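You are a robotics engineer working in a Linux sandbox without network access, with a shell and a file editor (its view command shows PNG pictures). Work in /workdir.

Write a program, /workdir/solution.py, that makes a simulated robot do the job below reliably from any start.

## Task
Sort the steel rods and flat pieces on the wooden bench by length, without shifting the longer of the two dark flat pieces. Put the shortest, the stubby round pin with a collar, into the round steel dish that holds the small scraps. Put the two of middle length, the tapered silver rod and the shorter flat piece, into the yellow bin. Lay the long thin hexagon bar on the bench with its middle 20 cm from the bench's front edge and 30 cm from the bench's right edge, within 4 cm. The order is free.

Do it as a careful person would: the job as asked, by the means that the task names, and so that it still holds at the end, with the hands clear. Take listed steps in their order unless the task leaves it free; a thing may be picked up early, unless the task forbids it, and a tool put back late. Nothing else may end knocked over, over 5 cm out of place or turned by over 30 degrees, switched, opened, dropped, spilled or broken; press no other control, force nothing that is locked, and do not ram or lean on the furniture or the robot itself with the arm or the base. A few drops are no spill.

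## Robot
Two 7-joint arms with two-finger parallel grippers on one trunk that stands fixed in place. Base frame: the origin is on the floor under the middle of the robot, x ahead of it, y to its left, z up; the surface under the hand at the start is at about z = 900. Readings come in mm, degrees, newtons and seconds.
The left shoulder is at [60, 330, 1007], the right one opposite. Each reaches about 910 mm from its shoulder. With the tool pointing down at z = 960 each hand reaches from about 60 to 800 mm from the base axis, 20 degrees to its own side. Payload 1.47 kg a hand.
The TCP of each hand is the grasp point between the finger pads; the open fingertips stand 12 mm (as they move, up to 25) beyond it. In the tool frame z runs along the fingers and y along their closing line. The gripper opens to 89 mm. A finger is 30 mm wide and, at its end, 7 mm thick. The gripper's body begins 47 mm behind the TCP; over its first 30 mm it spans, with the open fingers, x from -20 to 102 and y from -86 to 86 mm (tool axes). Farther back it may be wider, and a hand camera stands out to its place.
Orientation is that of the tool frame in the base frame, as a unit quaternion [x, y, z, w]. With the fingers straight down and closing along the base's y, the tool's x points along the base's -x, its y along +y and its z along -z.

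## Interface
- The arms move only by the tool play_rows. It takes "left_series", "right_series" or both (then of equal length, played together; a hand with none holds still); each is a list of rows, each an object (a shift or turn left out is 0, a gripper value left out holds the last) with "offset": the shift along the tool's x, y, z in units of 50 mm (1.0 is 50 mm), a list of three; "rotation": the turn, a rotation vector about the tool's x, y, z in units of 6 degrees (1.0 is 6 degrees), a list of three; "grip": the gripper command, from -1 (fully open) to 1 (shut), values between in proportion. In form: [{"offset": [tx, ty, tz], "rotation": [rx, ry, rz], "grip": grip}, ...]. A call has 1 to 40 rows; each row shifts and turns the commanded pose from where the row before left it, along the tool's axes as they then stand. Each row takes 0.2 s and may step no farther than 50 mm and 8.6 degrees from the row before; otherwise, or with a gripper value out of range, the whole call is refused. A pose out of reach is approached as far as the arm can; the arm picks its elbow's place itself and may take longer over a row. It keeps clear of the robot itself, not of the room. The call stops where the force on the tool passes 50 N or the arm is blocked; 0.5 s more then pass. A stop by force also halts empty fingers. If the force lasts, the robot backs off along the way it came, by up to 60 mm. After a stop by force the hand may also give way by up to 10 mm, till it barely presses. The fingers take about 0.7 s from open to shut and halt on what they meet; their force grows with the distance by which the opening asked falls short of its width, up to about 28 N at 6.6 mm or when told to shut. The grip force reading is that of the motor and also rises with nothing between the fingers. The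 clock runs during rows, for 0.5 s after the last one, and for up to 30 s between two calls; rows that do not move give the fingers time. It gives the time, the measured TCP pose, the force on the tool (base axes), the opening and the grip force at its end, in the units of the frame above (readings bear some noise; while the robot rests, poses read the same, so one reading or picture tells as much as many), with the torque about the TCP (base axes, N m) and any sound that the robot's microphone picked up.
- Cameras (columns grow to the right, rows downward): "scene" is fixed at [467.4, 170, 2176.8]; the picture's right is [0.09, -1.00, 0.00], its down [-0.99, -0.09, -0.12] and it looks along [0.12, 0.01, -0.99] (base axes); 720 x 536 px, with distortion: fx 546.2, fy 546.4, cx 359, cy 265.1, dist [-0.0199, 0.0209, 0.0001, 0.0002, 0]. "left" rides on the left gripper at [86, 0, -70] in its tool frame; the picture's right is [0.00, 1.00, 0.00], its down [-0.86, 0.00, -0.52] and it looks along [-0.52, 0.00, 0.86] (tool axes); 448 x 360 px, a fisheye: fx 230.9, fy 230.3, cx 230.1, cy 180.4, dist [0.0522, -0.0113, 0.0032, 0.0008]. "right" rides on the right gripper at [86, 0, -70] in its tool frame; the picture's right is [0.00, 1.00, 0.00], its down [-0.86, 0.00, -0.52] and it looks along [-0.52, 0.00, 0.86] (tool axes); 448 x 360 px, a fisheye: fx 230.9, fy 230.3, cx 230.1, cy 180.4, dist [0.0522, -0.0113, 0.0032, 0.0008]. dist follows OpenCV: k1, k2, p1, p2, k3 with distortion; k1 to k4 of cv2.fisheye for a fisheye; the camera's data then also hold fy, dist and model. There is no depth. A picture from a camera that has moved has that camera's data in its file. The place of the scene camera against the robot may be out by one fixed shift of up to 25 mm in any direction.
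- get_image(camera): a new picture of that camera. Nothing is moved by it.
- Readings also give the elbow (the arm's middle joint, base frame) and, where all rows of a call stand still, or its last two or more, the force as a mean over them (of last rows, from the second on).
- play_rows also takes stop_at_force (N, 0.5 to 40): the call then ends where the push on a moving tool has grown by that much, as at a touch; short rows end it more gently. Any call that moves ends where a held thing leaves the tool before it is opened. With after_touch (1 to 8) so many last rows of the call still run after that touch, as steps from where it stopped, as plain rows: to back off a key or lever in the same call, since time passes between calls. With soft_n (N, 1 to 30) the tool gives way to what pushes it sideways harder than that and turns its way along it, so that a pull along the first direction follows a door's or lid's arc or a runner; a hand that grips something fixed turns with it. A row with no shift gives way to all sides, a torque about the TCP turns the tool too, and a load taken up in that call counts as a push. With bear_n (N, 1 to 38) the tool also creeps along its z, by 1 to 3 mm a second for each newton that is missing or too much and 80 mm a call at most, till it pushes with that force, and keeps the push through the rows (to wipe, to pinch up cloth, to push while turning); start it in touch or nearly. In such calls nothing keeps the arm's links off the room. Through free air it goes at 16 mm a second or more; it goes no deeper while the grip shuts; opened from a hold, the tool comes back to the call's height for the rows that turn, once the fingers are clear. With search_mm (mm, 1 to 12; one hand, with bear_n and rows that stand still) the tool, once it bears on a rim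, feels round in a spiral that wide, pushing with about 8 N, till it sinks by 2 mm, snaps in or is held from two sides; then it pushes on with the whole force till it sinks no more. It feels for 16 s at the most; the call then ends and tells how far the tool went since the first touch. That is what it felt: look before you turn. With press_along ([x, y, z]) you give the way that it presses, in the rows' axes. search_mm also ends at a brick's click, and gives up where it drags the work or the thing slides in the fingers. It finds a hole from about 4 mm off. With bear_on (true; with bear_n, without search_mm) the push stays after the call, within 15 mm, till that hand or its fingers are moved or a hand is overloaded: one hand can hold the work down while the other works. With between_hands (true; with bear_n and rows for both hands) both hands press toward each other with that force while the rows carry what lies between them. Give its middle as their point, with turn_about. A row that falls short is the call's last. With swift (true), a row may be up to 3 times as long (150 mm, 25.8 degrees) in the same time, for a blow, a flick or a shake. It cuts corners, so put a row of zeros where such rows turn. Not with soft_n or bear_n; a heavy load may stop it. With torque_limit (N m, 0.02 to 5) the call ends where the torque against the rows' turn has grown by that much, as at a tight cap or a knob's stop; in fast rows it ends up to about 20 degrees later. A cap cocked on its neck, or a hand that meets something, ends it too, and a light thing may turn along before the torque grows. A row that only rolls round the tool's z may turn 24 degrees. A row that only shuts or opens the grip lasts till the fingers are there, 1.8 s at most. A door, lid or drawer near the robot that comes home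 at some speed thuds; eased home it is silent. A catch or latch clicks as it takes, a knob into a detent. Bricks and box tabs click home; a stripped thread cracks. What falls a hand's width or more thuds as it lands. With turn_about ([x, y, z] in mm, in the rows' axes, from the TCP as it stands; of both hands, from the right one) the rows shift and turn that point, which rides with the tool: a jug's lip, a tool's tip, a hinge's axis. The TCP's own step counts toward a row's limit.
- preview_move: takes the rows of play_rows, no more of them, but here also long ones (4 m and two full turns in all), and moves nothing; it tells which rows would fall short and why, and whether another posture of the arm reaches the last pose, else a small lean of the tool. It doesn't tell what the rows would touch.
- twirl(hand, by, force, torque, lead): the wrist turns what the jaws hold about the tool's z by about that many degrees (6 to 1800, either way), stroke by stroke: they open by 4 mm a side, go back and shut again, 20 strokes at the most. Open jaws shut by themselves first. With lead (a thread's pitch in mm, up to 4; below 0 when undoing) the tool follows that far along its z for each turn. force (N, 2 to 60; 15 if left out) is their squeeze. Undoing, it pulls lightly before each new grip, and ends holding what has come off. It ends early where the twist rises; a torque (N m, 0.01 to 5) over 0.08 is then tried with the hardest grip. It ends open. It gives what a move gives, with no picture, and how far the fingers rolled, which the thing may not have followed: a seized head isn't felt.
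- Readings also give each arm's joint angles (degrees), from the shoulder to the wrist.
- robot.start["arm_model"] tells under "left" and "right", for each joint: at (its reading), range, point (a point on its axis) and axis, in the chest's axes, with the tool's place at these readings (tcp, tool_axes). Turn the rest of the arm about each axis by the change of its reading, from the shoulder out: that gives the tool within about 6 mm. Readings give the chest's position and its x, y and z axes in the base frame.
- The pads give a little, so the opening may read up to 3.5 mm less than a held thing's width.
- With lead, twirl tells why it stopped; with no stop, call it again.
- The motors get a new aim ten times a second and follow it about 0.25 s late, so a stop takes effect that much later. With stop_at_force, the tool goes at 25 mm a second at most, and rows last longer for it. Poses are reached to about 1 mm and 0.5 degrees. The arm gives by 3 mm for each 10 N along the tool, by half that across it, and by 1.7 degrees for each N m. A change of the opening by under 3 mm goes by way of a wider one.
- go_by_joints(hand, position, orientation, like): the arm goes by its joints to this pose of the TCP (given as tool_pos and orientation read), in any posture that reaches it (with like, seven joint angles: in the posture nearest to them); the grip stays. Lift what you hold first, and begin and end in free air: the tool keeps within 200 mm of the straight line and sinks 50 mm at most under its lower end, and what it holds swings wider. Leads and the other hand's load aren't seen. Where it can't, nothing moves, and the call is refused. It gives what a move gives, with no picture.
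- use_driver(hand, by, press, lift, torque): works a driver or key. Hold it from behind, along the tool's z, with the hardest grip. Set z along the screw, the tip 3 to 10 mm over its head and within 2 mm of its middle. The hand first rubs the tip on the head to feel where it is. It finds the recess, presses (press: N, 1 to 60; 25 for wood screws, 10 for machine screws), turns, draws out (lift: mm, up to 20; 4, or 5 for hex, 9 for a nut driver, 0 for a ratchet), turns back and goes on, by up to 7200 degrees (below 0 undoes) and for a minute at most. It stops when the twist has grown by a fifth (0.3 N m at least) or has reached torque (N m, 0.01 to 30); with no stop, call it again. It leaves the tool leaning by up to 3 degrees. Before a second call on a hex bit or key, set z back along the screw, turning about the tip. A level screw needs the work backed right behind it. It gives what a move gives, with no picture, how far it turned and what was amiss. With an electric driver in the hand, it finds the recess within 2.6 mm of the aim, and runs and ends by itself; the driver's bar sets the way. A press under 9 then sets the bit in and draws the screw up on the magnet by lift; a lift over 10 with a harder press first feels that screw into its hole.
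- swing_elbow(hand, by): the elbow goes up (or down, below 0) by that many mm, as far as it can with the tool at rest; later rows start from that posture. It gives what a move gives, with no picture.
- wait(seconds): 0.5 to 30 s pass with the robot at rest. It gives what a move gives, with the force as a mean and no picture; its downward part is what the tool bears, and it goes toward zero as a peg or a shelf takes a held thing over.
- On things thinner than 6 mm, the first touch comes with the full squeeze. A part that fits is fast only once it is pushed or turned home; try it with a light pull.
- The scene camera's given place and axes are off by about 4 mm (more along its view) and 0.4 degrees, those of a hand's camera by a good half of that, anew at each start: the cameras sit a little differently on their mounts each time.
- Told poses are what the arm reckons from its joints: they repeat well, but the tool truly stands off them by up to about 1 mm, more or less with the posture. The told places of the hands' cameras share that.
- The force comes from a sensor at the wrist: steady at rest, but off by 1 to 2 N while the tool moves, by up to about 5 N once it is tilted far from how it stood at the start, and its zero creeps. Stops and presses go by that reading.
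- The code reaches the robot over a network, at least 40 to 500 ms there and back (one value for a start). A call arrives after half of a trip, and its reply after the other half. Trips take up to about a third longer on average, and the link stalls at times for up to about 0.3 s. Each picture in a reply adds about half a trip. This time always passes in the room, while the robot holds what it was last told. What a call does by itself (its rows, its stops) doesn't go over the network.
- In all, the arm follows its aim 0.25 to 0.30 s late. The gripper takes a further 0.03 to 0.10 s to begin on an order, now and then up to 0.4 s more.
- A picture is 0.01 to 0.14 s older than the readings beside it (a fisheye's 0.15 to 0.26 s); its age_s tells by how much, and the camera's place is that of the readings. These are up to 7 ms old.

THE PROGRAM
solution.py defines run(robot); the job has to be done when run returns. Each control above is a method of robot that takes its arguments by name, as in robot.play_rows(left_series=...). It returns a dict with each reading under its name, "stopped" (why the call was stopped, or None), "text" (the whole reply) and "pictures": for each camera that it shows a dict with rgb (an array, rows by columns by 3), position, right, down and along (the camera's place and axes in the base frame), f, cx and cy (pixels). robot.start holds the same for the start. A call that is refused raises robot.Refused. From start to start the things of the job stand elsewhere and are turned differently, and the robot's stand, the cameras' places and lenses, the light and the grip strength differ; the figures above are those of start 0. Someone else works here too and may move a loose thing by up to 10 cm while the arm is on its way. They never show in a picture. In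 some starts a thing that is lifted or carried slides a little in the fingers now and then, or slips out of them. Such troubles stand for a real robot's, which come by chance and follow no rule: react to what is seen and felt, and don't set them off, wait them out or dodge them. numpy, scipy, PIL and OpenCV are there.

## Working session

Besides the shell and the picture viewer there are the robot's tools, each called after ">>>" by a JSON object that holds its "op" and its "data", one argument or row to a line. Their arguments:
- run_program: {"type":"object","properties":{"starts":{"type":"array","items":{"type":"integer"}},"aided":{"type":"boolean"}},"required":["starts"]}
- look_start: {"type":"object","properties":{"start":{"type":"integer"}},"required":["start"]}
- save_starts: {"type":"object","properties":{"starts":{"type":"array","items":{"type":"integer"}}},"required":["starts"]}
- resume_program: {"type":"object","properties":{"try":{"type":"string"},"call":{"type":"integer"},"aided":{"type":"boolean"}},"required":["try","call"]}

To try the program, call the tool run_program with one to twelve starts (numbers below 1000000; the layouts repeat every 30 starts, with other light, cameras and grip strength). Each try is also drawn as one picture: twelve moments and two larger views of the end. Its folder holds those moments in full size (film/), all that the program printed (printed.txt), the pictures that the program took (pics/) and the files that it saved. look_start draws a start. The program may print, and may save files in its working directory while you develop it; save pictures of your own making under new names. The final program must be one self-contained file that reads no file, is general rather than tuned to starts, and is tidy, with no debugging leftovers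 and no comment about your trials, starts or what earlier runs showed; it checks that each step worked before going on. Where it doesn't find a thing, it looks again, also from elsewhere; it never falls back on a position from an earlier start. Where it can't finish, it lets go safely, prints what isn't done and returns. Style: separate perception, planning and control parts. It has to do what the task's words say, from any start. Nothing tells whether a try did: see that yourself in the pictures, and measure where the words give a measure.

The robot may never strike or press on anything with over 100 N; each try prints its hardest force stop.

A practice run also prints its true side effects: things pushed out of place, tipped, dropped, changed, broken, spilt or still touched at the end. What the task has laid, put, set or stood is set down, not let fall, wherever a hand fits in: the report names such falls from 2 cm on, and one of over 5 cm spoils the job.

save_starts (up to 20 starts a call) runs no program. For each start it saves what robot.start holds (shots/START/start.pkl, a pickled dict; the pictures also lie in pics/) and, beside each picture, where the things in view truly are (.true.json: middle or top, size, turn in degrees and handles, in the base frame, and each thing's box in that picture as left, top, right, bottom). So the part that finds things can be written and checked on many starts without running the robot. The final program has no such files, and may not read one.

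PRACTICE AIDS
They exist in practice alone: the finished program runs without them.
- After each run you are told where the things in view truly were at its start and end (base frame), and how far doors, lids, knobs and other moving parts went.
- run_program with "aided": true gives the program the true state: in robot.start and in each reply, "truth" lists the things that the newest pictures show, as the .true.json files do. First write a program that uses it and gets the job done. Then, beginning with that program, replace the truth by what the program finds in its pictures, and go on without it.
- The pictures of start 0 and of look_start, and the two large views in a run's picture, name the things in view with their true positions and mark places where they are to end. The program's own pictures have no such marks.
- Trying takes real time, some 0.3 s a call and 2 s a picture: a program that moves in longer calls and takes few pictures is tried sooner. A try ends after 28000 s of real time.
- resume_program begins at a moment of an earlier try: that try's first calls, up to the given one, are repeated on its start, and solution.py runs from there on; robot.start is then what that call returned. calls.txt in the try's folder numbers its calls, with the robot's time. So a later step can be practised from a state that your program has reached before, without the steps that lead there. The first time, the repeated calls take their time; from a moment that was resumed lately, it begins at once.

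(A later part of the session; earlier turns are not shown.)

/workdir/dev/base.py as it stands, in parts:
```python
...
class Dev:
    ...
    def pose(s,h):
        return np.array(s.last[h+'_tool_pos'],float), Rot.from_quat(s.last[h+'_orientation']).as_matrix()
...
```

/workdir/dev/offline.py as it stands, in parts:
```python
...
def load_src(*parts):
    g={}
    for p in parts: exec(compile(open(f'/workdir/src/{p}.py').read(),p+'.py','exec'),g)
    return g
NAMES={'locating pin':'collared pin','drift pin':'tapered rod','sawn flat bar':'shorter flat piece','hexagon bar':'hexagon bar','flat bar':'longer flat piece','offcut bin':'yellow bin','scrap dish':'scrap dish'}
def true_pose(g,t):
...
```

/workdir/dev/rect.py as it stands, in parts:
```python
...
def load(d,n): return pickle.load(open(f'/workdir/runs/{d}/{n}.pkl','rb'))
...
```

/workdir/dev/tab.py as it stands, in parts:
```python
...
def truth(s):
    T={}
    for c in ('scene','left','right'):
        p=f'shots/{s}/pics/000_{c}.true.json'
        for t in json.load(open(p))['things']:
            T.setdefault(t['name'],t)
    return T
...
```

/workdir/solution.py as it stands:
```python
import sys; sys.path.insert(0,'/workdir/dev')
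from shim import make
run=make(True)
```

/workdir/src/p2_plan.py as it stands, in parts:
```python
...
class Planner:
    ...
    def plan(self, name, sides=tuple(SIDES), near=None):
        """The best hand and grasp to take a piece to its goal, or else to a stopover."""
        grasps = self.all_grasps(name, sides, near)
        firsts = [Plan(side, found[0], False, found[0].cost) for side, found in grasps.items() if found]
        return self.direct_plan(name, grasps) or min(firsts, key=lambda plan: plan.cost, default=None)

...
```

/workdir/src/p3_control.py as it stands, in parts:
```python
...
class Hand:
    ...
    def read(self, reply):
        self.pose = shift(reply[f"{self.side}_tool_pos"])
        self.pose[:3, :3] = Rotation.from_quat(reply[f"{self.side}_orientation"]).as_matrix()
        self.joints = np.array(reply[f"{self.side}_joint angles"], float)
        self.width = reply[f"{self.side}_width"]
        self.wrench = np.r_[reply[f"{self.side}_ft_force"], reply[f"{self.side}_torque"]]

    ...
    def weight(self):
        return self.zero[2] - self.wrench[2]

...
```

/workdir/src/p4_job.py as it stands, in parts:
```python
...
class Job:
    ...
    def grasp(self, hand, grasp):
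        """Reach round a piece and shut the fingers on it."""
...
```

```bash
cd /workdir; cat dev/shim.py dev/plantest.py dev/evalp.py dev/ev.sh dev/offline.py dev/data.py dev/tr.sh
```

```text
"""Development harness: loads the parts, logs calls and pictures, may replace perception by truth."""
import sys,pickle,time,traceback; sys.path.insert(0,'/workdir/dev')
import numpy as np
from offline import load_src,NAMES,true_pose,true_clutter
np.set_printoptions(suppress=True,precision=1,linewidth=170)

import builtins
def print(*a,**k):
    k.pop('file',None)
    with open('trace.txt','a') as f: builtins.print(*a,file=f,**k)
def both(*a):
    print(*a); builtins.print(*a)

class Spy:
    def __init__(s,robot): s.r=robot; s.start=robot.start; s.Refused=robot.Refused; s.truth={}; s.n=0; s.last=robot.start
    def __getattr__(s,name):
        f=getattr(s.r,name)
        def call(**k):
            s.n+=1; r=f(**k); moved=[]
            for t in r.get('truth') or []:
                if t['name']=='steel offcut':
                    key=t['name']+str(min(range(4),key=lambda i:np.linalg.norm(np.subtract(s.truth['steel offcut%d'%i]['centre'],t['centre'])) if 'steel offcut%d'%i in s.truth else 22))
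                    t=dict(t,name=key)
                o=s.truth.get(t['name'])
                if o and 'centre' in t and np.linalg.norm(np.subtract(o['centre'],t['centre']))>3: moved.append(f"{t['name']}->{t['centre']} {t['yaw']} {t['tilt']}")
                s.truth[t['name']]=t
            if name=='get_image':
                r['pictures'][k['camera']]['truth']={t['name']:t for t in r.get('truth') or []}; r['pictures'][k['camera']]['call']=s.n; r['pictures'][k['camera']]['things']=r.get('truth')
                print(f"  #{s.n} picture {k['camera']}",*moved)
            else:
                s.last=r; h=k.get('hand') or ('left' if 'left_series' in k else 'right' if 'right_series' in k else s.h); s.h=h
                rows=k.get(h+'_series',[]); extra={a:b for a,b in k.items() if a in('stop_at_force','by')}
                print(f"  #{s.n} t{r['t']} {name[:5]} {h[0]} n{len(rows)} {extra or ''} p{r[h+'_tool_pos']} w{r[h+'_width']} F{r[h+'_ft_force']} q{np.round(r[h+'_joint angles']).astype(int)}",(r['stopped'] or '')[:110],*moved,*[v for a,v in r.items() if 'sound' in a or 'hear' in a])
            return r
        return call

def make(fake):
    g=load_src('p0_model',*([] if fake else ['p1_perception']),'p2_plan','p3_control','p4_job'); log=[]; g['print']=both
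    if fake:
        class View:
            def __init__(s,pic,side,tool,width): s.args=(pic,side,tool,width)
        class Sight:
            def __init__(s,layout): s.layout=layout
            def find_bench(s,views):
                T={}
                for v in views: T.update(v.args[0]['truth'])
                t=T['fitting bench top']['top']; s.layout.corner=np.array([t[0]-325,t[1]-630,900.]); s.layout.clutter=true_clutter(g,s.layout.corner); return True
            def survey(s,views):
                s.layout.poses.clear()
                for v in views:
                    for n,t in v.args[0]['truth'].items():
                        if n in NAMES: s.layout.poses[NAMES[n]]=true_pose(g,t)
            def refresh(s,view,names,load=None):
                seen={NAMES[n]:true_pose(g,t) for n,t in view.args[0]['truth'].items() if n in NAMES}
                if load: seen.pop(load.name,None)
                for n in names: s.layout.poses.pop(n,None)
                s.layout.poses.update(seen)
            def in_hand(s,view,load):
                for n,t in view.args[0]['truth'].items():
                    if NAMES.get(n)==load.name:
                        h=np.linalg.inv(view.args[2])@true_pose(g,t); d=h[:3,3]-load.hold[:3,3]; print('    in hand off',d,'tilt',t['tilt'])
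                        if np.linalg.norm(d)>3: return load._replace(hold=g['shift'](d*(1,0,1))@load.hold)
                return load
        g['View'],g['Sight']=View,Sight
    else:
        V=g['View']; init=V.__init__
        def keep(s,*a): init(s,*a); s.args=a
        V.__init__=keep
    S=g['Sight']
    def wrap(name):
        f=getattr(S,name)
        def call(s,views,*a):
            vs=views if isinstance(views,list) else [views]; t=time.process_time()
            entry={'what':name,'views':[v.args for v in vs],'args':[tuple(x) if isinstance(x,tuple) else x for x in a],'before':dict(s.layout.poses),'corner':s.layout.corner}
            r=f(s,views,*a); entry['after']=dict(s.layout.poses); entry['result']=tuple(r) if isinstance(r,tuple) else r; log.append(entry)
            if not fake: report(g,s.layout,entry,time.process_time()-t)
            return r
        setattr(S,name,call)
    for n in ('find_bench','survey','refresh','in_hand'): wrap(n)
    J=g['Job']; mp=J.move_piece
    def move_piece(s,plan):
        both('PLAN',plan.grasp.load.name,plan.side,'final' if plan.final else 'RELAY',round(plan.cost,2),'tilt',round(np.degrees(np.arccos(min(1,-plan.grasp.tool[2,2]))))); return mp(s,plan)
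    J.move_piece=move_piece
    def run(robot):
        try: g['run'](Spy(robot))
        except Exception: both(traceback.format_exc())
        pickle.dump(log,open('log.pkl','wb'))
    return run

def report(g,layout,entry,seconds):
    T={}
    for v in entry['views']: T.update(v[0].get('truth',{}))
    T={NAMES[n]:true_pose(g,t) for n,t in T.items() if n in NAMES}
    def say(n,p):
        return f"{n} {p[:3,3]} {g['bearing'](p[:3,0]):.0f}"+(f" err{p[:3,3]-T[n][:3,3]}" if n in T else '')
    if entry['what']=='find_bench': print('    corner',layout.corner,f'{seconds:.1f}s')
    elif entry['what']=='in_hand': print('    hold',entry['result'][1][:3,3],'was',entry['args'][0][1][:3,3],say(entry['result'][0],entry['views'][0][2]@entry['result'][1]),f'{seconds:.1f}s')
    else: print('   ',entry['what'],f'{seconds:.1f}s',' | '.join(say(n,p) for n,p in layout.poses.items() if entry['before'].get(n) is not p),'GONE',[n for n in entry['before'] if n not in layout.poses])
import sys; sys.path.insert(0,'/workdir/dev')
from offline import *; import numpy as np
np.set_printoptions(suppress=True,precision=0,linewidth=170)
g=load_src('p0_model','p2_plan'); globals().update(g)
for s in map(int,sys.argv[1:]) if len(sys.argv)>1 else range(30):
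    d=start(s); arms={h:Arm(d,h) for h in ('left','right')}; L=true_layout(g,truth(s)); P=Planner(arms,L); out=[]; t=time.time()
    nv=[len(P.close_views(L.poses[n][:3,3])) for n in (DISH,BIN,PIN,ROD)]
    for n in (PIN,SHORT_FLAT,ROD,HEX_BAR):
      for k in range(2):
        p=P.plan(n)
        if p is None: out.append(f'{n[:3]} NONE'); break
        del L.poses[n]; T=p.grasp.tool; up=shift(40*Z)@T
        pl=(P.placing if p.final else P.stopover)(p.side,p.grasp.load,up)
        if pl is None: out.append(f'{n[:3]} NOPLACE'); break
        e=P.off_the_edge(p.side,up,p.grasp.load); up=e[-1] if len(e) else up
        r=P.route(p.side,up,arms[p.side].solve(up[None])[0][0,6],pl.path[0],p.grasp.load.width,p.grasp.load)
        out.append(f"{n[:3]} {p.side[0]}{'' if p.final else ' RELAY'} g{p.grasp.cost:.1f} p{pl.cost:.1f} t{np.degrees(np.arccos(-T[2,2])):.0f} {p.grasp.load.width:.0f}/{p.grasp.opening:.0f} "+('NOROUTE' if r is None else f'h{r.across[:,2,3].max()-900:.0f}'))
        L.poses[n]=pl.path[-1]@p.grasp.load.hold
        if p.final: break
    print(s,nv,' | '.join(out),f'{time.time()-t:.0f}s',flush=True)
"""Replays the logged looks through the real perception: s survey, r search/confirm, h in hand, c confirm with wrong priors."""
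import sys,time; sys.path.insert(0,'/workdir/dev')
from ov import *
from collections import namedtuple
Load=namedtuple('Load','name hold width')
mid=middle_of
def err(n,p,t):
    d=mid(n,p)-mid(n,t); a=np.degrees(np.arccos(min(1,abs(long_axis(n,p)@long_axis(n,t)) if n in(HEX_BAR,SHORT_FLAT,LONG_FLAT) else long_axis(n,p)@long_axis(n,t)))) if n!=DISH else 0
    return d,a
fits=[]; _fit=g['fit']
def spy_fit(*a,**k):
    m=_fit(*a,**k); fits.append(m); return m
g['fit']=spy_fit
def replay(r,what):
    L=Layout(); S=Sight(L); seen={}; rng=np.random.default_rng(0)
    def V(a):
        k=id(a[0])
        if k not in seen: seen[k]=S.view(*a)
        return seen[k]
    loc=S.locate; mer=S.merit; info={}; cur=[]
    def merit(m):
        x=mer(m); cur.append((x,m)); return x
    def locate(n,*a):
        cur.clear(); x=loc(n,*a); info[n]=sorted(cur,key=lambda e:-e[0]); return x
    S.locate=locate; S.merit=merit
    def say(i,tag,n,T,a=None):
        p=L.poses.get(n); f=info.get(n) or []
        s=f'{r} {i} {tag} {n[:9]:9} '
        if p is None: s+='MISSING' if n in T else 'none'; bad=n in T
        else:
            far=lambda x: np.linalg.norm(mid(n,x[1].pose)-mid(n,p))>8 or err(n,x[1].pose,p)[1]>15
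            rival=[x for x in f if far(x)]; own=[x for x in f if not far(x)][0]
            s+=f'sup {own[1].support:.2f} len {own[1].length:.0f} merit {own[0]:.0f} rival {rival[0][0] if rival else 0:.0f} '
            if n in T: d,an=err(n,p,T[n]); s+=f'err {d} {an:.1f}'; bad=np.linalg.norm(d)>6 or an>4
            else: s+=f'NOTRUTH {mid(n,p)}'; bad=True
        print(s,'BAD' if bad else '',flush=True)
    lg=log(r); surveys=0
    for i,e in enumerate(lg):
        T={}
        for a in e['views']: T.update(truths(a[0]))
        if e['what']=='find_bench':
            ok=S.find_bench([V(a) for a in e['views']]); print(r,'corner err',L.corner-lg[i+1]['corner'])
        elif e['what']=='survey':
            vs=[V(a) for a in e['views']]; surveys+=1
            if 's' in what and surveys<5:
                L.poses=dict(e['before']); t=time.time(); S.survey(vs)
                for n in POSTURES: say(i,'survey',n,T)
                if i==1: pickle.dump(L.clutter,open(f'/tmp/clutter_{r}.pkl','wb')); print('time',time.time()-t)
        elif e['what']=='refresh' and ('r' in what or 'c' in what) and surveys<4:
            L.poses=dict(e['before']); names=[n for n in e['args'][0] if n in L.poses and n in T]; ld=Load(*e['args'][1]) if len(e['args'])>1 and e['args'][1] else None
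            if ld and ld.name in T and ld.name!=PIN: 
                h=ld.hold.copy(); h[:3,3]=(inverse(e['views'][0][2])@T[ld.name])[:3,3]; ld=ld._replace(hold=h)
            v=V(e['views'][0])
            for n in names:
                moved=np.linalg.norm(e["before"][n][:3,3]-T[n][:3,3]); t=time.time()
                if n in (BIN,DISH):
                    if 'r' in what: S.search([v],n,L.poses[n][:3,3],110,ld); say(i,f'search {time.time()-t:.1f}s moved {moved:.0f}',n,T)
                elif 'r' in what:
                    L.poses[n]=shift(np.r_[rng.normal(0,2,2),0])@T[n]; ok=S.confirm(v,n); m=([f for f in fits[-23:] if f.pose is L.poses[n]] or [max(fits[-23:],key=mer)])[0]; d,an=err(n,m.pose,T[n])
                    print(r,i,'confirm',n[:9],ok,f'sup {m.support:.2f} len {m.length:.0f} err {d} {an:.1f}','BAD' if not ok or np.linalg.norm(d)>4 else '')
                elif not L.sorted(n):
                    for k in range(6):
                        a=rng.uniform(0,6.3); dd=rng.uniform(20,100); c=mid(n,T[n])
                        L.poses[n]=shift(c+dd*np.array([np.cos(a),np.sin(a),0]))@turn(Z,rng.uniform(-15,15))@shift(-c)@T[n]
                        ok=S.confirm(v,n); m=([f for f in fits[-23:] if f.pose is L.poses[n]] or [max(fits[-23:],key=mer)])[0]; print(r,i,'wrong',n[:9],ok,f'sup {m.support:.2f} len {m.length:.0f} off {dd:.0f}','BAD' if ok else '')
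        elif e['what']=='in_hand' and 'h' in what:
            a=e['views'][0]; ld=Load(*e['args'][0]); t=time.time(); cur.clear(); new=S.in_hand(V(a),ld); n=ld.name
            if n in T:
                tilt=[t['tilt'] for k,t in a[0]['truth'].items() if NAMES.get(k)==n][0]; p=a[2]@new.hold
                d=a[2][:3,:3].T@(mid(n,p)-mid(n,T[n])); mine=np.degrees(np.arccos(min(1,p[2,2])))
                print(r,i,'hand',n[:9],f'{time.time()-t:.1f}s merit {max(c[0] for c in cur):.0f} err',d,'tilt',tilt,f'{mine:.1f}','BAD' if np.linalg.norm(d)>4 or (abs(tilt-mine)>3 and tilt<50) else '',flush=True)
if __name__=='__main__':
    rs=[r for r in runs() if len(sys.argv)<4 or any(r.startswith(x) for x in sys.argv[3:])]
    for r in rs[int(sys.argv[2])::2]: replay(r,sys.argv[1])
#!/bin/bash
export OMP_NUM_THREADS=1 OPENBLAS_NUM_THREADS=1; w=$1; shift; cd /workdir
python dev/evalp.py $w 0 "$@" > /tmp/o0 2>&1 & python dev/evalp.py $w 1 "$@" > /tmp/o1 2>&1; wait; cat /tmp/o0 /tmp/o1 > /tmp/ev_$w.txt
import sys,time; sys.path.insert(0,'/workdir/dev')
from geo import start; from tab import truth
def load_src(*parts):
    g={}
    for p in parts: exec(compile(open(f'/workdir/src/{p}.py').read(),p+'.py','exec'),g)
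    return g
NAMES={'locating pin':'collared pin','drift pin':'tapered rod','sawn flat bar':'shorter flat piece','hexagon bar':'hexagon bar','flat bar':'longer flat piece','offcut bin':'yellow bin','scrap dish':'scrap dish'}
def true_pose(g,t):
    import numpy as np
    sh,tu,Z,Y=g['shift'],g['turn'],g['Z'],g['Y']; c=np.array(t['centre'],float); n=t['name']
    if n=='locating pin':
        if t['tilt']<30: return sh(c-55*Z)
        return sh(c)@tu(Z,t['yaw'])@tu(Y,t['tilt'])@sh(-55*Z)
    if n=='scrap dish': return sh([c[0],c[1],900])
    if n=='offcut bin': return sh([c[0],c[1],900])@tu(Z,t['yaw']-90)
    return sh(c)@tu(Z,t['yaw'])@tu(Y,t['tilt'] if n=='sawn flat bar' else 0)
def true_clutter(g,corner):
    import numpy as np
    o=corner+(-100,-50,0); X,Y,Zz=np.meshgrid(*[np.arange(n)*10. for n in (80,165,26)],indexing='ij'); X=X-100; Y=Y-50
    D=np.full(X.shape,100.)
    for x,y,r,h in ((500,590,53,121),(510,1050,82,76),(500,390,65,145),(40,1370,110,130)):
        D=np.minimum(D,np.hypot(np.maximum(np.hypot(X-x,Y-y)-r,0),np.maximum(Zz-h,0)))
    return o,10.,D
def true_layout(g,T):
    import numpy as np
    L=g['Layout'](); t=T['fitting bench top']['top']; L.corner=np.array([t[0]-325,t[1]-630,900.])
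    for n,m in NAMES.items():
        if n in T: L.poses[m]=true_pose(g,T[n])
    L.clutter=true_clutter(g,L.corner); return L
import sys,glob,pickle,os; sys.path.insert(0,'/workdir/dev')
import numpy as np, cv2
from mont import mont
def runs(): return sorted(os.path.dirname(p).split('/')[-1] for p in glob.glob('/workdir/runs/*/log.pkl'))
def log(r): return pickle.load(open(f'/workdir/runs/{r}/log.pkl','rb'))
def bgr(p): return np.ascontiguousarray(p['rgb'][...,::-1])
#!/bin/bash
sed -e 's/steel offcut[0-9]->\[[^]]*\] [-0-9.]* [0-9]*//g; s/stopped in row \([0-9]*\) ([a-z]* hand): the force on the tool changed.*pose now/FORCE\1/; s/; the commanded pose is now the measured one//; s/stop_at_force/saf/; s/\.0\([],]\)/\1/g' /workdir/runs/$1/trace.txt | cut -c1-${2:-200}
```

```bash
cd /workdir; cat /tmp/o0 /tmp/o1 | grep -c . ; cat /tmp/o0 /tmp/o1 | grep -E "BAD|Trace|Error|corner" | cut -c1-170; free -m
```

```text
338
006_start0 corner err [0. 0. 0.]
006_start0 9 survey shorter f sup 0.81 len 898 merit 365 rival 186 err [ 2.7  1.2 -6. ] 3.1 BAD
007_start2 corner err [-4.  1.  0.]
007_start4 corner err [-2.  4.  0.]
007_start6 corner err [4. 3. 0.]
008_start10 corner err [0. 5. 0.]
008_start10 4 survey collared  MISSING BAD
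008_start10 9 survey shorter f MISSING BAD
008_start10 9 survey collared  MISSING BAD
008_start10 25 survey collared  MISSING BAD
008_start12 corner err [1. 4. 0.]
008_start12 1 survey hexagon b sup 0.69 len 2320 merit 663 rival 0 err [-1.1  1.2 -6.5] 0.1 BAD
008_start14 corner err [4. 2. 0.]
008_start14 33 survey shorter f sup 0.73 len 641 merit 212 rival 0 err [ 7.4 -6.5 -4. ] 0.8 BAD
008_start9 corner err [-2.  2.  0.]
008_start9 9 survey collared  sup 0.49 len 578 merit 52 rival 0 err [-0.2  0.9  0. ] 94.0 BAD
008_start9 36 survey collared  sup 0.52 len 592 merit 70 rival 54 err [-1.7 -1.4  0. ] 90.0 BAD
008_start9 42 survey collared  sup 0.50 len 587 merit 61 rival 0 err [-0.5 -2.  -5.8] 92.1 BAD
007_start1 corner err [-1.  3.  0.]
007_start1 6 survey collared  sup 0.52 len 722 merit 86 rival 0 err [ 1.5 -6.6  0. ] 88.8 BAD
007_start1 12 survey hexagon b sup 0.61 len 1895 merit 398 rival 0 err [ 0.4 -0.7 -7.6] 0.2 BAD
007_start1 12 survey collared  sup 0.58 len 668 merit 120 rival 72 err [ 0.1  1.6 -5.7] 85.1 BAD
007_start1 25 survey collared  sup 0.57 len 639 merit 106 rival 70 err [-0.2  1.8 -5.1] 86.1 BAD
007_start3 corner err [6. 2. 0.]
007_start5 corner err [-1.  5.  0.]
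007_start5 6 survey collared  sup 0.55 len 916 merit 137 rival 89 err [0.  2.5 0. ] 75.7 BAD
007_start5 12 survey collared  sup 0.56 len 690 merit 110 rival 60 err [0.8 3.1 0. ] 75.7 BAD
007_start5 18 survey collared  sup 0.56 len 695 merit 110 rival 90 err [1.  2.3 0. ] 76.0 BAD
008_start1 corner err [-1.  3.  0.]
008_start1 1 survey shorter f sup 0.82 len 1254 merit 530 rival 188 err [-0.9  1.  -7. ] 4.0 BAD
008_start11 corner err [-2.  2.  0.]
008_start13 corner err [4. 6. 0.]
008_start8 corner err [1. 6. 0.]
               total        used        free      shared  buff/cache   available
Mem:            3984         337        3534          13         333        3646
Swap:              0           0           0
```

```bash
cd /workdir; ps aux | grep evalp | head -3; tail -2 /tmp/o0; tail -2 /tmp/o1; grep -E "collared|yellow" /tmp/ev_s.txt | cut -c1-130
```

```text
agent     4508  0.0  0.0   4320  2668 ?        S    13:18   0:00 grep evalp
008_start9 42 survey tapered r sup 0.65 len 401 merit 102 rival 0 err [ 1.   0.4 -1. ] 0.7 
008_start9 42 survey collared  sup 0.50 len 587 merit 61 rival 0 err [-0.5 -2.  -5.8] 92.1 BAD
008_start8 36 survey tapered r sup 0.62 len 478 merit 107 rival 0 err [ 4.2 -0.3 -0.5] 2.8 
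008_start8 36 survey collared  sup 0.54 len 751 merit 102 rival 0 err [0.2 0.3 0. ] 0.0 
006_start0 1 survey yellow bi sup 0.72 len 1140 merit 364 rival 324 err [-1.4  1.8 -0. ] 0.4 
006_start0 1 survey collared  sup 0.60 len 665 merit 134 rival 0 err [1.3 1.6 0. ] 0.0 
006_start0 9 survey yellow bi sup 0.71 len 1391 merit 426 rival 304 err [-1.   1.6 -0.2] 0.0 
006_start0 9 survey collared  sup 0.55 len 601 merit 93 rival 0 err [1.2 2.5 0. ] 0.0 
006_start0 28 survey yellow bi sup 0.65 len 1092 merit 270 rival 265 err [-1.1  1.   0.1] 0.7 
006_start0 28 survey collared  sup 0.55 len 537 merit 81 rival 0 err [0.8 1.9 0. ] 0.0 
007_start2 1 survey yellow bi sup 0.65 len 1509 merit 384 rival 235 err [0.6 3.3 0.4] 0.1 
007_start2 1 survey collared  sup 0.62 len 667 merit 148 rival 0 err [-0.3 -0.4  0. ] 0.0 
007_start2 30 survey yellow bi sup 0.76 len 1491 merit 541 rival 354 err [0.1 3.3 0.2] 0.3 
007_start2 30 survey collared  sup 0.64 len 570 merit 138 rival 0 err [0.2 0.6 0. ] 0.0 
007_start4 1 survey yellow bi sup 0.67 len 1347 merit 359 rival 281 err [-2.2  1.8  0.5] 0.6 
007_start4 1 survey collared  sup 0.67 len 553 merit 151 rival 0 err [-0.6  1.8 -0. ] 0.0 
007_start4 33 survey yellow bi sup 0.69 len 1382 merit 406 rival 346 err [-0.9  0.7  0.2] 0.1 
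007_start4 33 survey collared  sup 0.63 len 541 merit 126 rival 0 err [-0.7 -0.3  0. ] 0.0 
007_start6 1 survey yellow bi sup 0.74 len 1299 merit 440 rival 311 err [ 0.4 -0.3 -0. ] 0.0 
007_start6 1 survey collared  sup 0.62 len 613 merit 134 rival 93 err [ 0.9 -0.6  0. ] 0.0 
007_start6 13 survey yellow bi sup 0.70 len 1369 merit 407 rival 300 err [ 1.2 -0.6  0.2] 0.3 
007_start6 13 survey collared  sup 0.58 len 713 merit 131 rival 0 err [0.4 0.1 0. ] 0.0 
007_start6 35 survey yellow bi sup 0.78 len 1495 merit 567 rival 411 err [ 0.2 -0.8  0.2] 0.3 
007_start6 35 survey collared  sup 0.57 len 648 merit 108 rival 0 err [0.4 0.  0. ] 0.0 
008_start10 1 survey yellow bi sup 0.61 len 1959 merit 407 rival 283 err [0.6 0.7 0.7] 0.6 
008_start10 1 survey collared  sup 0.64 len 640 merit 155 rival 49 err [-0.2  1.7  0. ] 0.0 
008_start10 4 survey yellow bi sup 0.58 len 2232 merit 402 rival 193 err [1.8 1.6 0. ] 0.1 
008_start10 4 survey collared  MISSING BAD
008_start10 9 survey yellow bi sup 0.54 len 1943 merit 279 rival 233 err [0.4 0.7 0. ] 0.2 
008_start10 9 survey collared  MISSING BAD
008_start10 25 survey yellow bi sup 0.63 len 1965 merit 458 rival 301 err [1.  0.2 0.1] 0.3 
008_start10 25 survey collared  MISSING BAD
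008_start12 1 survey yellow bi sup 0.60 len 2420 merit 475 rival 330 err [1.9 1.3 0.1] 0.2 
008_start12 1 survey collared  sup 0.66 len 853 merit 226 rival 93 err [-1.4  1.6 -0. ] 0.0 
008_start12 31 survey yellow bi sup 0.63 len 2437 merit 569 rival 289 err [3.5 1.8 0.2] 0.2 
008_start12 31 survey collared  sup 0.63 len 885 merit 206 rival 0 err [-2.4 -0.2  0. ] 0.0 
008_start14 1 survey yellow bi sup 0.72 len 1701 merit 538 rival 386 err [ 1.1  2.8 -0.2] 0.1 
008_start14 1 survey collared  sup 0.64 len 1093 merit 266 rival 0 err [ 1.6  0.2 -0. ] 0.0 
008_start14 33 survey yellow bi sup 0.72 len 1925 merit 619 rival 407 err [ 2.   2.2 -0.2] 0.1 
008_start14 33 survey collared  sup 0.58 len 703 merit 128 rival 0 err [1.7 0.8 0. ] 0.0 
008_start9 1 survey yellow bi sup 0.73 len 1181 merit 386 rival 275 err [ 1.3 -3.  -0.2] 1.0 
008_start9 1 survey collared  sup 0.68 len 586 merit 161 rival 0 err [ 1.6 -0.5  0. ] 0.0 
008_start9 9 survey yellow bi sup 0.72 len 1308 merit 412 rival 372 err [ 0.3 -2.1  0.1] 0.0 
008_start9 9 survey collared  sup 0.49 len 578 merit 52 rival 0 err [-0.2  0.9  0. ] 94.0 BAD
008_start9 36 survey yellow bi sup 0.75 len 1334 merit 468 rival 356 err [ 2.2 -2.4  0.1] 0.0 
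008_start9 36 survey collared  sup 0.52 len 592 merit 70 rival 54 err [-1.7 -1.4  0. ] 90.0 BAD
008_start9 42 survey yellow bi sup 0.73 len 1178 merit 391 rival 258 err [ 1.2 -3.   0.1] 0.7 
008_start9 42 survey collared  sup 0.50 len 587 merit 61 rival 0 err [-0.5 -2.  -5.8] 92.1 BAD
007_start1 1 survey yellow bi sup 0.73 len 1288 merit 420 rival 233 err [ 1.4 -1.6 -0.3] 0.2 
007_start1 1 survey collared  sup 0.64 len 458 merit 110 rival 45 err [-1.3 -0.3 -0. ] 0.0 
007_start1 6 survey yellow bi sup 0.65 len 1128 merit 287 rival 264 err [-0.6 -0.7 -0.1] 0.8 
007_start1 6 survey collared  sup 0.52 len 722 merit 86 rival 0 err [ 1.5 -6.6  0. ] 88.8 BAD
007_start1 12 survey yellow bi sup 0.70 len 1347 merit 399 rival 220 err [ 1.5 -1.2 -0.2] 0.0 
007_start1 12 survey collared  sup 0.58 len 668 merit 120 rival 72 err [ 0.1  1.6 -5.7] 85.1 BAD
007_start1 25 survey yellow bi sup 0.69 len 1265 merit 369 rival 209 err [ 1.1 -1.5 -0.1] 0.2 
007_start1 25 survey collared  sup 0.57 len 639 merit 106 rival 70 err [-0.2  1.8 -5.1] 86.1 BAD
007_start3 1 survey yellow bi sup 0.69 len 1117 merit 323 rival 175 err [-0.2  0.6  0.3] 0.2 
007_start3 1 survey collared  sup 0.63 len 1038 merit 237 rival 0 err [1.5 0.1 0. ] 0.0 
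007_start3 20 survey yellow bi sup 0.61 len 1127 merit 238 rival 215 err [-1.9  1.2 -0. ] 0.5 
007_start3 20 survey collared  sup 0.58 len 1036 merit 182 rival 0 err [1.3 1.  0. ] 0.0 
007_start3 26 survey yellow bi sup 0.69 len 1354 merit 392 rival 260 err [-1.9  1.3 -0.1] 0.4 
007_start3 26 survey collared  sup 0.59 len 771 merit 148 rival 0 err [0.8 0.8 0. ] 0.0 
007_start3 41 survey yellow bi sup 0.67 len 1113 merit 300 rival 228 err [-1.4  1.3  0. ] 0.3 
007_start3 41 survey collared  sup 0.60 len 974 merit 190 rival 0 err [1.1 0.9 0. ] 0.0 
007_start5 1 survey yellow bi sup 0.71 len 1317 merit 406 rival 215 err [3.  2.5 0.5] 0.4 
007_start5 1 survey collared  sup 0.56 len 550 merit 85 rival 0 err [-0.3  2.5 -0. ] 0.0 
007_start5 6 survey yellow bi sup 0.65 len 1399 merit 343 rival 219 err [2.4 2.  0.3] 0.4 
007_start5 6 survey collared  sup 0.55 len 916 merit 137 rival 89 err [0.  2.5 0. ] 75.7 BAD
007_start5 12 survey yellow bi sup 0.72 len 1534 merit 495 rival 345 err [2.8 3.7 0.1] 0.1 
007_start5 12 survey collared  sup 0.56 len 690 merit 110 rival 60 err [0.8 3.1 0. ] 75.7 BAD
007_start5 18 survey yellow bi sup 0.78 len 1273 merit 486 rival 336 err [3.1 3.  0.2] 0.1 
007_start5 18 survey collared  sup 0.56 len 695 merit 110 rival 90 err [1.  2.3 0. ] 76.0 BAD
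008_start1 1 survey yellow bi sup 0.75 len 1323 merit 460 rival 251 err [ 1.1 -1.6 -0.3] 0.2 
008_start1 1 survey collared  sup 0.63 len 459 merit 108 rival 47 err [-1.4 -0.3 -0. ] 0.0 
008_start1 30 survey yellow bi sup 0.68 len 1131 merit 314 rival 302 err [-1.  -0.6 -0.1] 0.8 
008_start1 30 survey collared  sup 0.64 len 934 merit 222 rival 0 err [-0.5  0.3 -0. ] 0.0 
008_start11 1 survey yellow bi sup 0.74 len 1033 merit 347 rival 279 err [ 1.8 -1.2  0.5] 0.3 
008_start11 1 survey collared  sup 0.60 len 485 merit 96 rival 83 err [ 1.  -0.4  0. ] 0.0 
008_start11 30 survey yellow bi sup 0.73 len 1209 merit 395 rival 331 err [ 1.4 -0.2  0. ] 0.3 
008_start11 30 survey collared  sup 0.50 len 691 merit 70 rival 53 err [-0.3  1.2  0. ] 0.0 
008_start13 1 survey yellow bi sup 0.71 len 1091 merit 339 rival 237 err [ 2.4 -3.5  0.7] 0.5 
008_start13 1 survey collared  sup 0.66 len 878 merit 225 rival 0 err [ 1.3 -0.3 -0. ] 0.0 
008_start13 30 survey yellow bi sup 0.59 len 1232 merit 235 rival 222 err [ 1.7 -0.8 -0. ] 0.7 
008_start13 30 survey collared  sup 0.62 len 755 merit 168 rival 0 err [-0.4 -0.1  0. ] 0.0 
008_start8 1 survey yellow bi sup 0.69 len 1410 merit 409 rival 163 err [-0.6  4.1  0.1] 0.2 
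008_start8 1 survey collared  sup 0.60 len 772 merit 153 rival 102 err [-1.1  1.   0. ] 0.0 
008_start8 25 survey yellow bi sup 0.67 len 1580 merit 428 rival 202 err [-0.3  3.4  0.2] 0.1 
008_start8 25 survey collared  sup 0.55 len 755 merit 114 rival 0 err [-0.6  1.   0. ] 0.0 
008_start8 28 survey yellow bi sup 0.72 len 1235 merit 394 rival 159 err [-1.   3.8 -0.2] 0.8 
008_start8 28 survey collared  sup 0.51 len 763 merit 86 rival 0 err [-1.   1.3  0. ] 0.0 
008_start8 36 survey yellow bi sup 0.69 len 1584 merit 463 rival 261 err [-0.3  3.6  0.1] 0.2 
008_start8 36 survey collared  sup 0.54 len 751 merit 102 rival 0 err [0.2 0.3 0. ] 0.0 
```

```bash
cd /workdir; export OMP_NUM_THREADS=1 OPENBLAS_NUM_THREADS=1; (timeout 560 python dev/plantest.py $(seq 0 2 29) > /tmp/p0 2>&1 &) ; timeout 560 python dev/plantest.py $(seq 1 2 29) > /tmp/p1 2>&1; sleep 5; cat /tmp/p0 /tmp/p1 | sort -n
```

```text
  out.append(f"{n[:3]} {p.side[0]}{'' if p.final else ' RELAY'} g{p.grasp.cost:.1f} p{pl.cost:.1f} t{np.degrees(np.arccos(-T[2,2])):.0f} {p.grasp.load.width:.0f}/{p.grasp.opening:.0f} "+('NOROUTE' if r is None else f'h{r.across[:,2,3].max()-900:.0f}'))
/workdir/dev/plantest.py:17: RuntimeWarning: invalid value encountered in arccos
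0 [3, 3, 3, 3] col l g1.6 p1.8 t40 25/58 h101 | sho l g0.1 p5.3 t0 30/56 h241 | tap l g0.1 p2.5 t7 32/58 h213 | hex r g0.0 p0.8 t0 22/48 h71 7s
1 [3, 3, 3, 3] col l g1.8 p1.2 t40 25/58 h147 | sho l g0.1 p5.2 t0 30/56 h276 | tap l g0.2 p2.6 t7 32/46 h213 | hex r g0.0 p0.9 t0 22/48 h73 6s
2 [3, 3, 3, 3] col l g1.0 p2.3 t45 25/58 h112 | sho l g0.3 p5.3 t7 30/44 h235 | tap l g0.0 p2.8 t0 32/58 h175 | hex r g0.0 p0.9 t0 22/48 h71 7s
3 [3, 3, 3, 3] col r g1.3 p1.6 t40 25/58 h135 | sho l g0.1 p5.1 t0 30/56 h276 | tap l g0.4 p2.7 t14 32/58 h247 | hex r g0.0 p0.9 t0 22/48 h74 7s
4 [3, 3, 3, 3] col l g1.3 p0.9 t40 25/58 h116 | sho l g0.1 p5.1 t0 30/56 h276 | tap l g0.1 p2.8 t7 32/58 h246 | hex r g0.0 p1.0 t0 22/48 h71 6s
5 [3, 3, 3, 3] col l g1.6 p1.5 t40 25/58 h100 | sho l g0.5 p5.6 t14 30/44 h241 | tap l g0.0 p2.7 t0 32/58 h245 | hex r g0.0 p1.0 t0 22/48 h72 6s
6 [3, 3, 3, 3] col l g1.3 p1.9 t40 25/58 h109 | sho l g0.1 p5.2 t0 30/56 h276 | tap l g0.1 p2.8 t7 32/58 h193 | hex r g0.0 p0.9 t0 22/48 h75 7s
7 [3, 3, 3, 3] col l RELAY g1.0 p4.3 t20 36/58 h320 | col l g1.4 p1.8 t40 25/58 h116 | sho l g0.1 p5.4 t0 30/56 h276 | tap l g0.0 p2.9 t0 32/58 h190 | hex r g0.0 p0.9 t0 22/48 h72 11s
8 [3, 3, 3, 3] col r g0.5 p1.1 t45 25/58 h135 | sho l g0.1 p4.9 t0 30/56 h276 | tap l g0.0 p2.9 t0 32/58 h245 | hex r g0.0 p1.0 t0 22/48 h71 6s
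9 [3, 3, 3, 3] col l g1.1 p3.0 t45 25/58 h100 | sho l g0.1 p5.3 t0 30/56 h241 | tap l g0.0 p2.7 t0 32/58 h245 | hex r g0.0 p0.8 t0 22/48 h71 6s
10 [3, 3, 3, 3] col l g1.1 p1.5 t40 25/58 h135 | sho l g0.1 p5.3 t0 30/56 h241 | tap l g0.4 p2.9 t7 32/46 h213 | hex r g0.0 p0.9 t0 22/48 h71 5s
11 [3, 3, 3, 3] col l g1.5 p2.0 t45 25/58 h100 | sho l g0.1 p5.4 t0 30/56 h241 | tap l g0.0 p2.8 t0 32/58 h210 | hex r g0.0 p0.9 t0 22/48 h71 6s
12 [3, 3, 3, 3] col r g0.7 p0.9 t40 25/58 h147 | sho l g0.5 p5.6 t14 30/44 h241 | tap l g0.0 p2.7 t0 32/58 h210 | hex r g0.0 p0.9 t0 22/48 h71 5s
13 [3, 3, 3, 3] col l g1.2 p2.0 t40 25/58 h135 | sho l g0.1 p5.4 t0 30/56 h241 | tap l g0.0 p2.7 tnan 32/58 h210 | hex r g0.0 p0.9 t0 22/48 h75 6s
14 [3, 3, 3, 3] col l g1.6 p2.0 t40 25/58 h100 | sho l g0.1 p5.0 t0 30/56 h206 | tap l g0.1 p2.5 t0 32/58 h245 | hex r g0.0 p1.0 t0 22/48 h73 5s
15 [3, 3, 3, 3] col r g0.8 p1.8 t40 25/58 h135 | sho l g0.1 p5.0 t0 30/56 h206 | tap l g0.0 p2.7 t0 32/58 h295 | hex r g0.0 p0.9 t0 22/48 h71 7s
16 [3, 3, 3, 3] col l g0.8 p1.8 t40 25/58 h135 | sho l g0.1 p5.3 t0 30/56 h276 | tap l g0.0 p2.6 t0 32/58 h210 | hex r g0.0 p1.0 t0 22/48 h72 5s
17 [3, 3, 3, 3] col l g1.4 p1.0 t40 25/58 h112 | sho l g0.1 p4.9 t0 30/56 h206 | tap l g0.0 p2.9 t0 32/58 h210 | hex r g0.0 p1.0 t0 22/48 h72 6s
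18 [3, 3, 3, 3] col l g0.7 p0.9 t40 25/58 h148 | sho l g0.1 p5.4 t0 30/56 h276 | tap l g0.0 p2.8 t0 32/58 h210 | hex r g0.0 p1.0 t0 22/48 h71 8s
19 [3, 3, 3, 3] col r g1.7 p1.5 t50 25/58 h100 | sho l g0.1 p5.0 t0 30/56 h241 | tap l g0.0 p2.9 t0 32/58 h245 | hex r g0.0 p1.0 t0 22/48 h71 8s
20 [3, 3, 3, 3] col r g0.5 p1.8 t45 25/58 h135 | sho l g0.1 p5.0 t0 30/56 h241 | tap l g0.3 p2.5 t0 32/58 h210 | hex r g0.0 p1.0 t0 22/48 h73 6s
21 [3, 3, 3, 3] col l g1.2 p1.9 t40 25/58 h100 | sho l g0.1 p5.0 t0 30/56 h209 | tap l g0.0 p2.9 t0 32/58 h210 | hex r g0.0 p0.9 t0 22/48 h71 8s
22 [3, 3, 3, 3] col l g1.6 p1.9 t40 25/58 h105 | sho l g0.1 p4.9 t0 30/56 h206 | tap l g0.0 p2.5 t0 32/58 h210 | hex r g0.0 p0.9 t0 22/48 h72 8s
23 [3, 3, 3, 3] col l g1.4 p3.2 t50 25/58 h112 | sho l g0.3 p5.5 t7 30/44 h235 | tap l g0.8 p2.6 t7 32/46 h246 | hex r g0.0 p0.9 t0 22/48 h71 7s
24 [3, 3, 3, 3] col r g0.3 p2.6 t45 25/58 h135 | sho l g0.1 p5.5 t0 30/56 h241 | tap l g0.0 p2.6 t0 32/58 h245 | hex r g0.0 p0.9 t0 22/48 h73 6s
25 [3, 3, 3, 3] col l g0.8 p1.9 t40 25/58 h135 | sho l g0.1 p5.3 t0 30/56 h276 | tap l g0.5 p2.7 t7 32/46 h211 | hex r g0.0 p0.8 t0 22/48 h71 6s
26 [3, 3, 3, 3] col l g1.2 p1.0 t40 25/58 h135 | sho l g0.1 p5.4 t0 30/56 h241 | tap l g0.0 p2.8 t0 32/58 h210 | hex r g0.0 p0.9 t0 22/48 h72 5s
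27 [3, 3, 3, 3] col l g2.1 p9.4 t55 25/58 h112 | sho l g0.5 p5.3 t14 30/44 h201 | tap l g2.3 p2.7 t7 32/46 h211 | hex r g0.0 p0.9 t0 22/48 h71 9s
28 [3, 3, 3, 3] col l g1.5 p1.9 t40 25/58 h141 | sho l g0.1 p5.4 t0 30/56 h276 | tap l g0.0 p2.5 t0 32/58 h188 | hex r g0.0 p0.9 t0 22/48 h71 6s
29 [3, 3, 3, 3] col l g1.3 p1.7 t40 25/58 h135 | sho l g0.1 p5.2 t0 30/56 h276 | tap l g0.0 p2.5 t0 32/58 h245 | hex r g0.0 p0.9 t0 22/48 h73 6s
```

```bash
cd /workdir; cat > dev/shim.py <<'EOF'
"""Development harness: loads the parts, logs calls and pictures; truth (if given) is only reported."""
import sys,pickle,time,traceback; sys.path.insert(0,'/workdir/dev')
import numpy as np
from offline import load_src,NAMES,true_pose
np.set_printoptions(suppress=True,precision=1,linewidth=170)

import builtins
def print(*a,**k):
    k.pop('file',None)
    with open('trace.txt','a') as f: builtins.print(*a,file=f,**k)
def both(*a):
    print(*a); builtins.print(*a)

class Spy:
    def __init__(s,robot): s.r=robot; s.start=robot.start; s.Refused=robot.Refused; s.truth={}; s.n=0; s.last=robot.start
    def __getattr__(s,name):
        f=getattr(s.r,name)
        def call(**k):
            s.n+=1
            try: r=f(**k)
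            except s.Refused as e:
                print(f"  #{s.n} REFUSED {name}",e); raise
            moved=[]
            for t in r.get('truth') or []:
                if t['name']=='steel offcut':
                    key=t['name']+str(min(range(4),key=lambda i:np.linalg.norm(np.subtract(s.truth['steel offcut%d'%i]['centre'],t['centre'])) if 'steel offcut%d'%i in s.truth else 22))
                    t=dict(t,name=key)
                o=s.truth.get(t['name'])
                if o and 'centre' in t and np.linalg.norm(np.subtract(o['centre'],t['centre']))>3: moved.append(f"{t['name']}->{t['centre']} {t['yaw']} {t['tilt']}")
                s.truth[t['name']]=t
            if name=='get_image':
                r['pictures'][k['camera']]['truth']={t['name']:t for t in r.get('truth') or []}; r['pictures'][k['camera']]['call']=s.n; r['pictures'][k['camera']]['things']=r.get('truth')
                print(f"  #{s.n} picture {k['camera']}",*moved)
            else:
                s.last=r; h=k.get('hand') or ('left' if 'left_series' in k else 'right' if 'right_series' in k else s.h); s.h=h
                rows=k.get(h+'_series',[]); extra={a:b for a,b in k.items() if a in('stop_at_force','by')}
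                print(f"  #{s.n} t{r['t']} {name[:5]} {h[0]} n{len(rows)} {extra or ''} p{r[h+'_tool_pos']} w{r[h+'_width']} F{r[h+'_ft_force']} q{np.round(r[h+'_joint angles']).astype(int)}",(r['stopped'] or '')[:110],*moved,*[v for a,v in r.items() if 'sound' in a or 'hear' in a])
            return r
        return call

def make(prepare=None):
    g=load_src('p0_model','p1_perception','p2_plan','p3_control','p4_job'); log=[]; g['print']=both
    V=g['View']; init=V.__init__
    def keep(s,*a): init(s,*a); s.args=a
    V.__init__=keep
    S=g['Sight']; fits=[]; _fit=g['fit']
    def spy_fit(*a,**k):
        m=_fit(*a,**k); fits.append((m.pose,m.support,m.length)); return m
    g['fit']=spy_fit
    def wrap(name):
        f=getattr(S,name)
        def call(s,views,*a):
            vs=views if isinstance(views,list) else [views]; t=time.process_time(); fits.clear()
            entry={'what':name,'views':[v.args for v in vs],'args':[tuple(x) if isinstance(x,tuple) else x for x in a],'before':dict(s.layout.poses),'corner':s.layout.corner,'mount':{k:list(v) for k,v in s.mount_errors.items()},'clutter':None}
            r=f(s,views,*a); entry['after']=dict(s.layout.poses); entry['result']=tuple(r) if isinstance(r,tuple) else r; log.append(entry)
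            if name=='survey' and s.layout.clutter is not None: entry['clutter']=s.layout.clutter[2]<=0
            report(g,s.layout,entry,time.process_time()-t,len(log)-1,fits)
            return r
        setattr(S,name,call)
    for n in ('find_bench','survey','follow','confirm','in_hand'): wrap(n)
    J=g['Job']; mp=J.move_piece
    def move_piece(s,plan):
        both('PLAN',plan.grasp.load.name,plan.side,'final' if plan.final else 'RELAY',round(plan.cost,2),'tilt',round(np.degrees(np.arccos(min(1,-plan.grasp.tool[2,2]))))); return mp(s,plan)
    J.move_piece=move_piece
    H=g['Hand']; lv=H.lever
    def lever(s):
        r=lv(s); c=g['carry'](s.pose@s.load.hold,g['PIECES'][s.load.name].centre[None])[0]-s.pose[:3,3]
        print(f'    weight {s.weight():.2f} lever {r} expected {c[:2]}'); return r
    H.lever=lever
    td=J.touch_down
    def touch_down(s,*a):
        r=td(s,*a); print(f'    touch {r:.1f}'); return r
    J.touch_down=touch_down
    if prepare: prepare(g)
    def run(robot):
        try: g['run'](Spy(robot))
        except Exception: both(traceback.format_exc())
        pickle.dump(log,open('log.pkl','wb'))
    return run

def report(g,layout,entry,seconds,index,fits):
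    T={}
    for v in entry['views']: T.update(v[0].get('truth',{}))
    T={NAMES[n]:true_pose(g,t) for n,t in T.items() if n in NAMES}
    mid=g['middle_of']
    def sup(p):
        near=[f for f in fits if g['apart'](f[0],p)[0]<6 and g['apart'](f[0],p)[1]<4]
        return f" s{max(f[1] for f in near):.2f}" if near else ''
    def say(n,p):
        return f"{n[:7]} {mid(n,p).round()} {g['bearing'](g['long_axis'](n,p)):.0f}/{np.degrees(np.arccos(min(1,p[2,2]))):.0f}"+sup(p)+(f" err{mid(n,p)-mid(n,T[n])}" if n in T else '')
    head=f"    [{index}] {entry['what']} {seconds:.1f}s"
    if entry['what']=='find_bench': print(head,layout.corner)
    elif entry['what']=='in_hand': print(head,entry['result'][1][:3,3],'was',entry['args'][0][1][:3,3],say(entry['result'][0],entry['views'][0][2]@entry['result'][1]))
    elif entry['what']=='survey':
        print(head,len(entry['views']),'views; MISSING',[n for n in g['POSTURES'] if n not in layout.poses])
        for n,p in layout.poses.items(): print('       ',say(n,p))
    else:
        n=entry['args'][0]; print(head,entry['result'],say(n,layout.poses[n]) if n in layout.poses else n+' GONE')
EOF
cat > /tmp/stub.py <<'EOF'
import sys
sys.path.insert(0,'/workdir/dev')
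from shim import make
run=make()
EOF
cp /tmp/stub.py solution.py
cat > dev/build.sh <<'EOF'
#!/bin/bash
cd /workdir
python - <<'PY'
parts=[open(f'src/{p}.py').read().strip('\n') for p in ('p0_model','p1_perception','p2_plan','p3_control','p4_job')]
open('solution.py','w').write('\n\n\n'.join(parts)+'\n')
PY
python -c "import ast;ast.parse(open('/workdir/solution.py').read())"; wc solution.py
EOF
chmod +x dev/build.sh; ls runs; du -sh runs; df -h /workdir | tail -1
```

```text
003_start12
004_start2
005_start2
006_start0
007_start1
007_start2
007_start3
007_start4
007_start5
007_start6
008_start1
008_start10
008_start11
008_start12
008_start13
008_start14
008_start8
008_start9
009_start11
010_start4
011_start2
712M	runs
/dev/vda        252G  2.3G   79G   3% /
```

>>> {"op": "run_program", "data": {
  "starts": [15,7],
  "aided": true
}}

```text
start 15: the program ran to its end; ended at 641 s after 302 calls; force stops 0; side effects: none; picture: runs/012_start15/film.png
truly, at the start (base frame, mm): locating pin middle [590.0, 139.0, 955.0], turned -77.0 degrees; scrap dish middle [742.0, 66.0, 921.0], turned -134.0 degrees; drift pin middle [376.0, 125.0, 914.0], turned -167.0 degrees; offcut bin middle [386.0, 465.0, 962.0], turned 35.0 degrees; sawn flat bar middle [452.0, -41.0, 912.0], turned -90.0 degrees; hexagon bar middle [420.0, -190.0, 910.0], turned 180.0 degrees; fitting bench top top [525.0, -70.0, 900.0], turned -90.0 degrees; flat bar middle [420.0, -10.0, 904.0], turned 180.0 degrees
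truly, at the end (base frame, mm): locating pin middle [742.0, 65.0, 969.0], turned -92.0 degrees; scrap dish middle [742.0, 66.0, 921.0], turned -134.0 degrees; drift pin middle [390.0, 470.0, 928.0], turned 125.0 degrees; offcut bin middle [389.0, 468.0, 962.0], turned 35.0 degrees; sawn flat bar middle [391.0, 467.0, 909.0], turned -55.0 degrees; hexagon bar middle [404.0, -401.0, 910.0], turned -135.0 degrees; fitting bench top top [525.0, -70.0, 900.0], turned -90.0 degrees; flat bar middle [420.0, -10.0, 904.0], turned 180.0 degrees; vice jaw middle [205.0, 670.0, 970.0], slid to -0.0 (shut 0.0, open 80.0); vice screw bar middle [130.0, 670.0, 946.0], turned to -0.0 degrees (shut 0.0, open 200.0)
truly, parts that move: vice jaw slides from 0 (shut) to 80 (open) mm: -0 at the start, -0 to -0 on the way, -0 at the end; vice screw bar turns from 0 (shut) to 200 (open) degrees: -0 at the start, -0 to -0 on the way, -0 at the end
PLAN collared pin right final 1.91 tilt 40
PLAN shorter flat piece left final 4.02 tilt 0
PLAN tapered rod left final 1.67 tilt 0
PLAN hexagon bar right final 0.0 tilt 0
Looking again: the hexagon bar was not met as planned.
PLAN hexagon bar right final 0.1 tilt 7
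Done: the collared pin is at its goal.
Done: the shorter flat piece is at its goal.
Not done: the tapered rod was not seen at its goal.
Done: the hexagon bar is at its goal.

start 7: the program ran to its end; ended at 341 s after 183 calls; force stops 0; side effects: none; picture: runs/012_start7/film.png
truly, at the start (base frame, mm): locating pin middle [686.0, 397.0, 955.0], turned -174.0 degrees; scrap dish middle [845.0, 222.0, 921.0], turned 85.0 degrees; drift pin middle [346.0, 310.0, 914.0], turned 114.0 degrees; offcut bin middle [552.0, 433.0, 962.0], turned 173.0 degrees; sawn flat bar middle [553.0, 59.0, 912.0], turned -90.0 degrees; hexagon bar middle [520.0, -90.0, 910.0], turned 180.0 degrees; fitting bench top top [625.0, 30.0, 900.0], turned -90.0 degrees; flat bar middle [520.0, 90.0, 904.0], turned 180.0 degrees; vice jaw middle [305.0, 770.0, 970.0], slid to -0.0 (shut 0.0, open 80.0); vice screw bar middle [230.0, 770.0, 946.0], turned to -0.0 degrees (shut 0.0, open 200.0)
truly, at the end (base frame, mm): locating pin middle [845.0, 222.0, 969.0], turned -176.0 degrees; scrap dish middle [845.0, 222.0, 921.0], turned 85.0 degrees; drift pin middle [556.0, 440.0, 928.0], turned 83.0 degrees; offcut bin middle [553.0, 431.0, 962.0], turned 173.0 degrees; sawn flat bar middle [554.0, 431.0, 909.0], turned 84.0 degrees; hexagon bar middle [499.0, -300.0, 910.0], turned 135.0 degrees; fitting bench top top [625.0, 30.0, 900.0], turned -90.0 degrees; flat bar middle [520.0, 90.0, 904.0], turned 180.0 degrees; vice jaw middle [305.0, 770.0, 970.0], slid to -0.0 (shut 0.0, open 80.0); vice screw bar middle [230.0, 770.0, 946.0], turned to -0.0 degrees (shut 0.0, open 200.0)
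truly, parts that move: vice jaw slides from 0 (shut) to 80 (open) mm: -0 at the start, -0 to -0 on the way, -0 at the end; vice screw bar turns from 0 (shut) to 200 (open) degrees: -0 at the start, -0 to -0 on the way, -0 at the end
PLAN shorter flat piece left final 4.2 tilt 0
PLAN tapered rod left final 1.65 tilt 0
PLAN hexagon bar right final 0.0 tilt 0
PLAN collared pin left RELAY 1.0 tilt 20
PLAN collared pin left final 2.07 tilt 40
Done: the collared pin is at its goal.
Done: the shorter flat piece is at its goal.
Done: the tapered rod is at its goal.
Done: the hexagon bar is at its goal.
```

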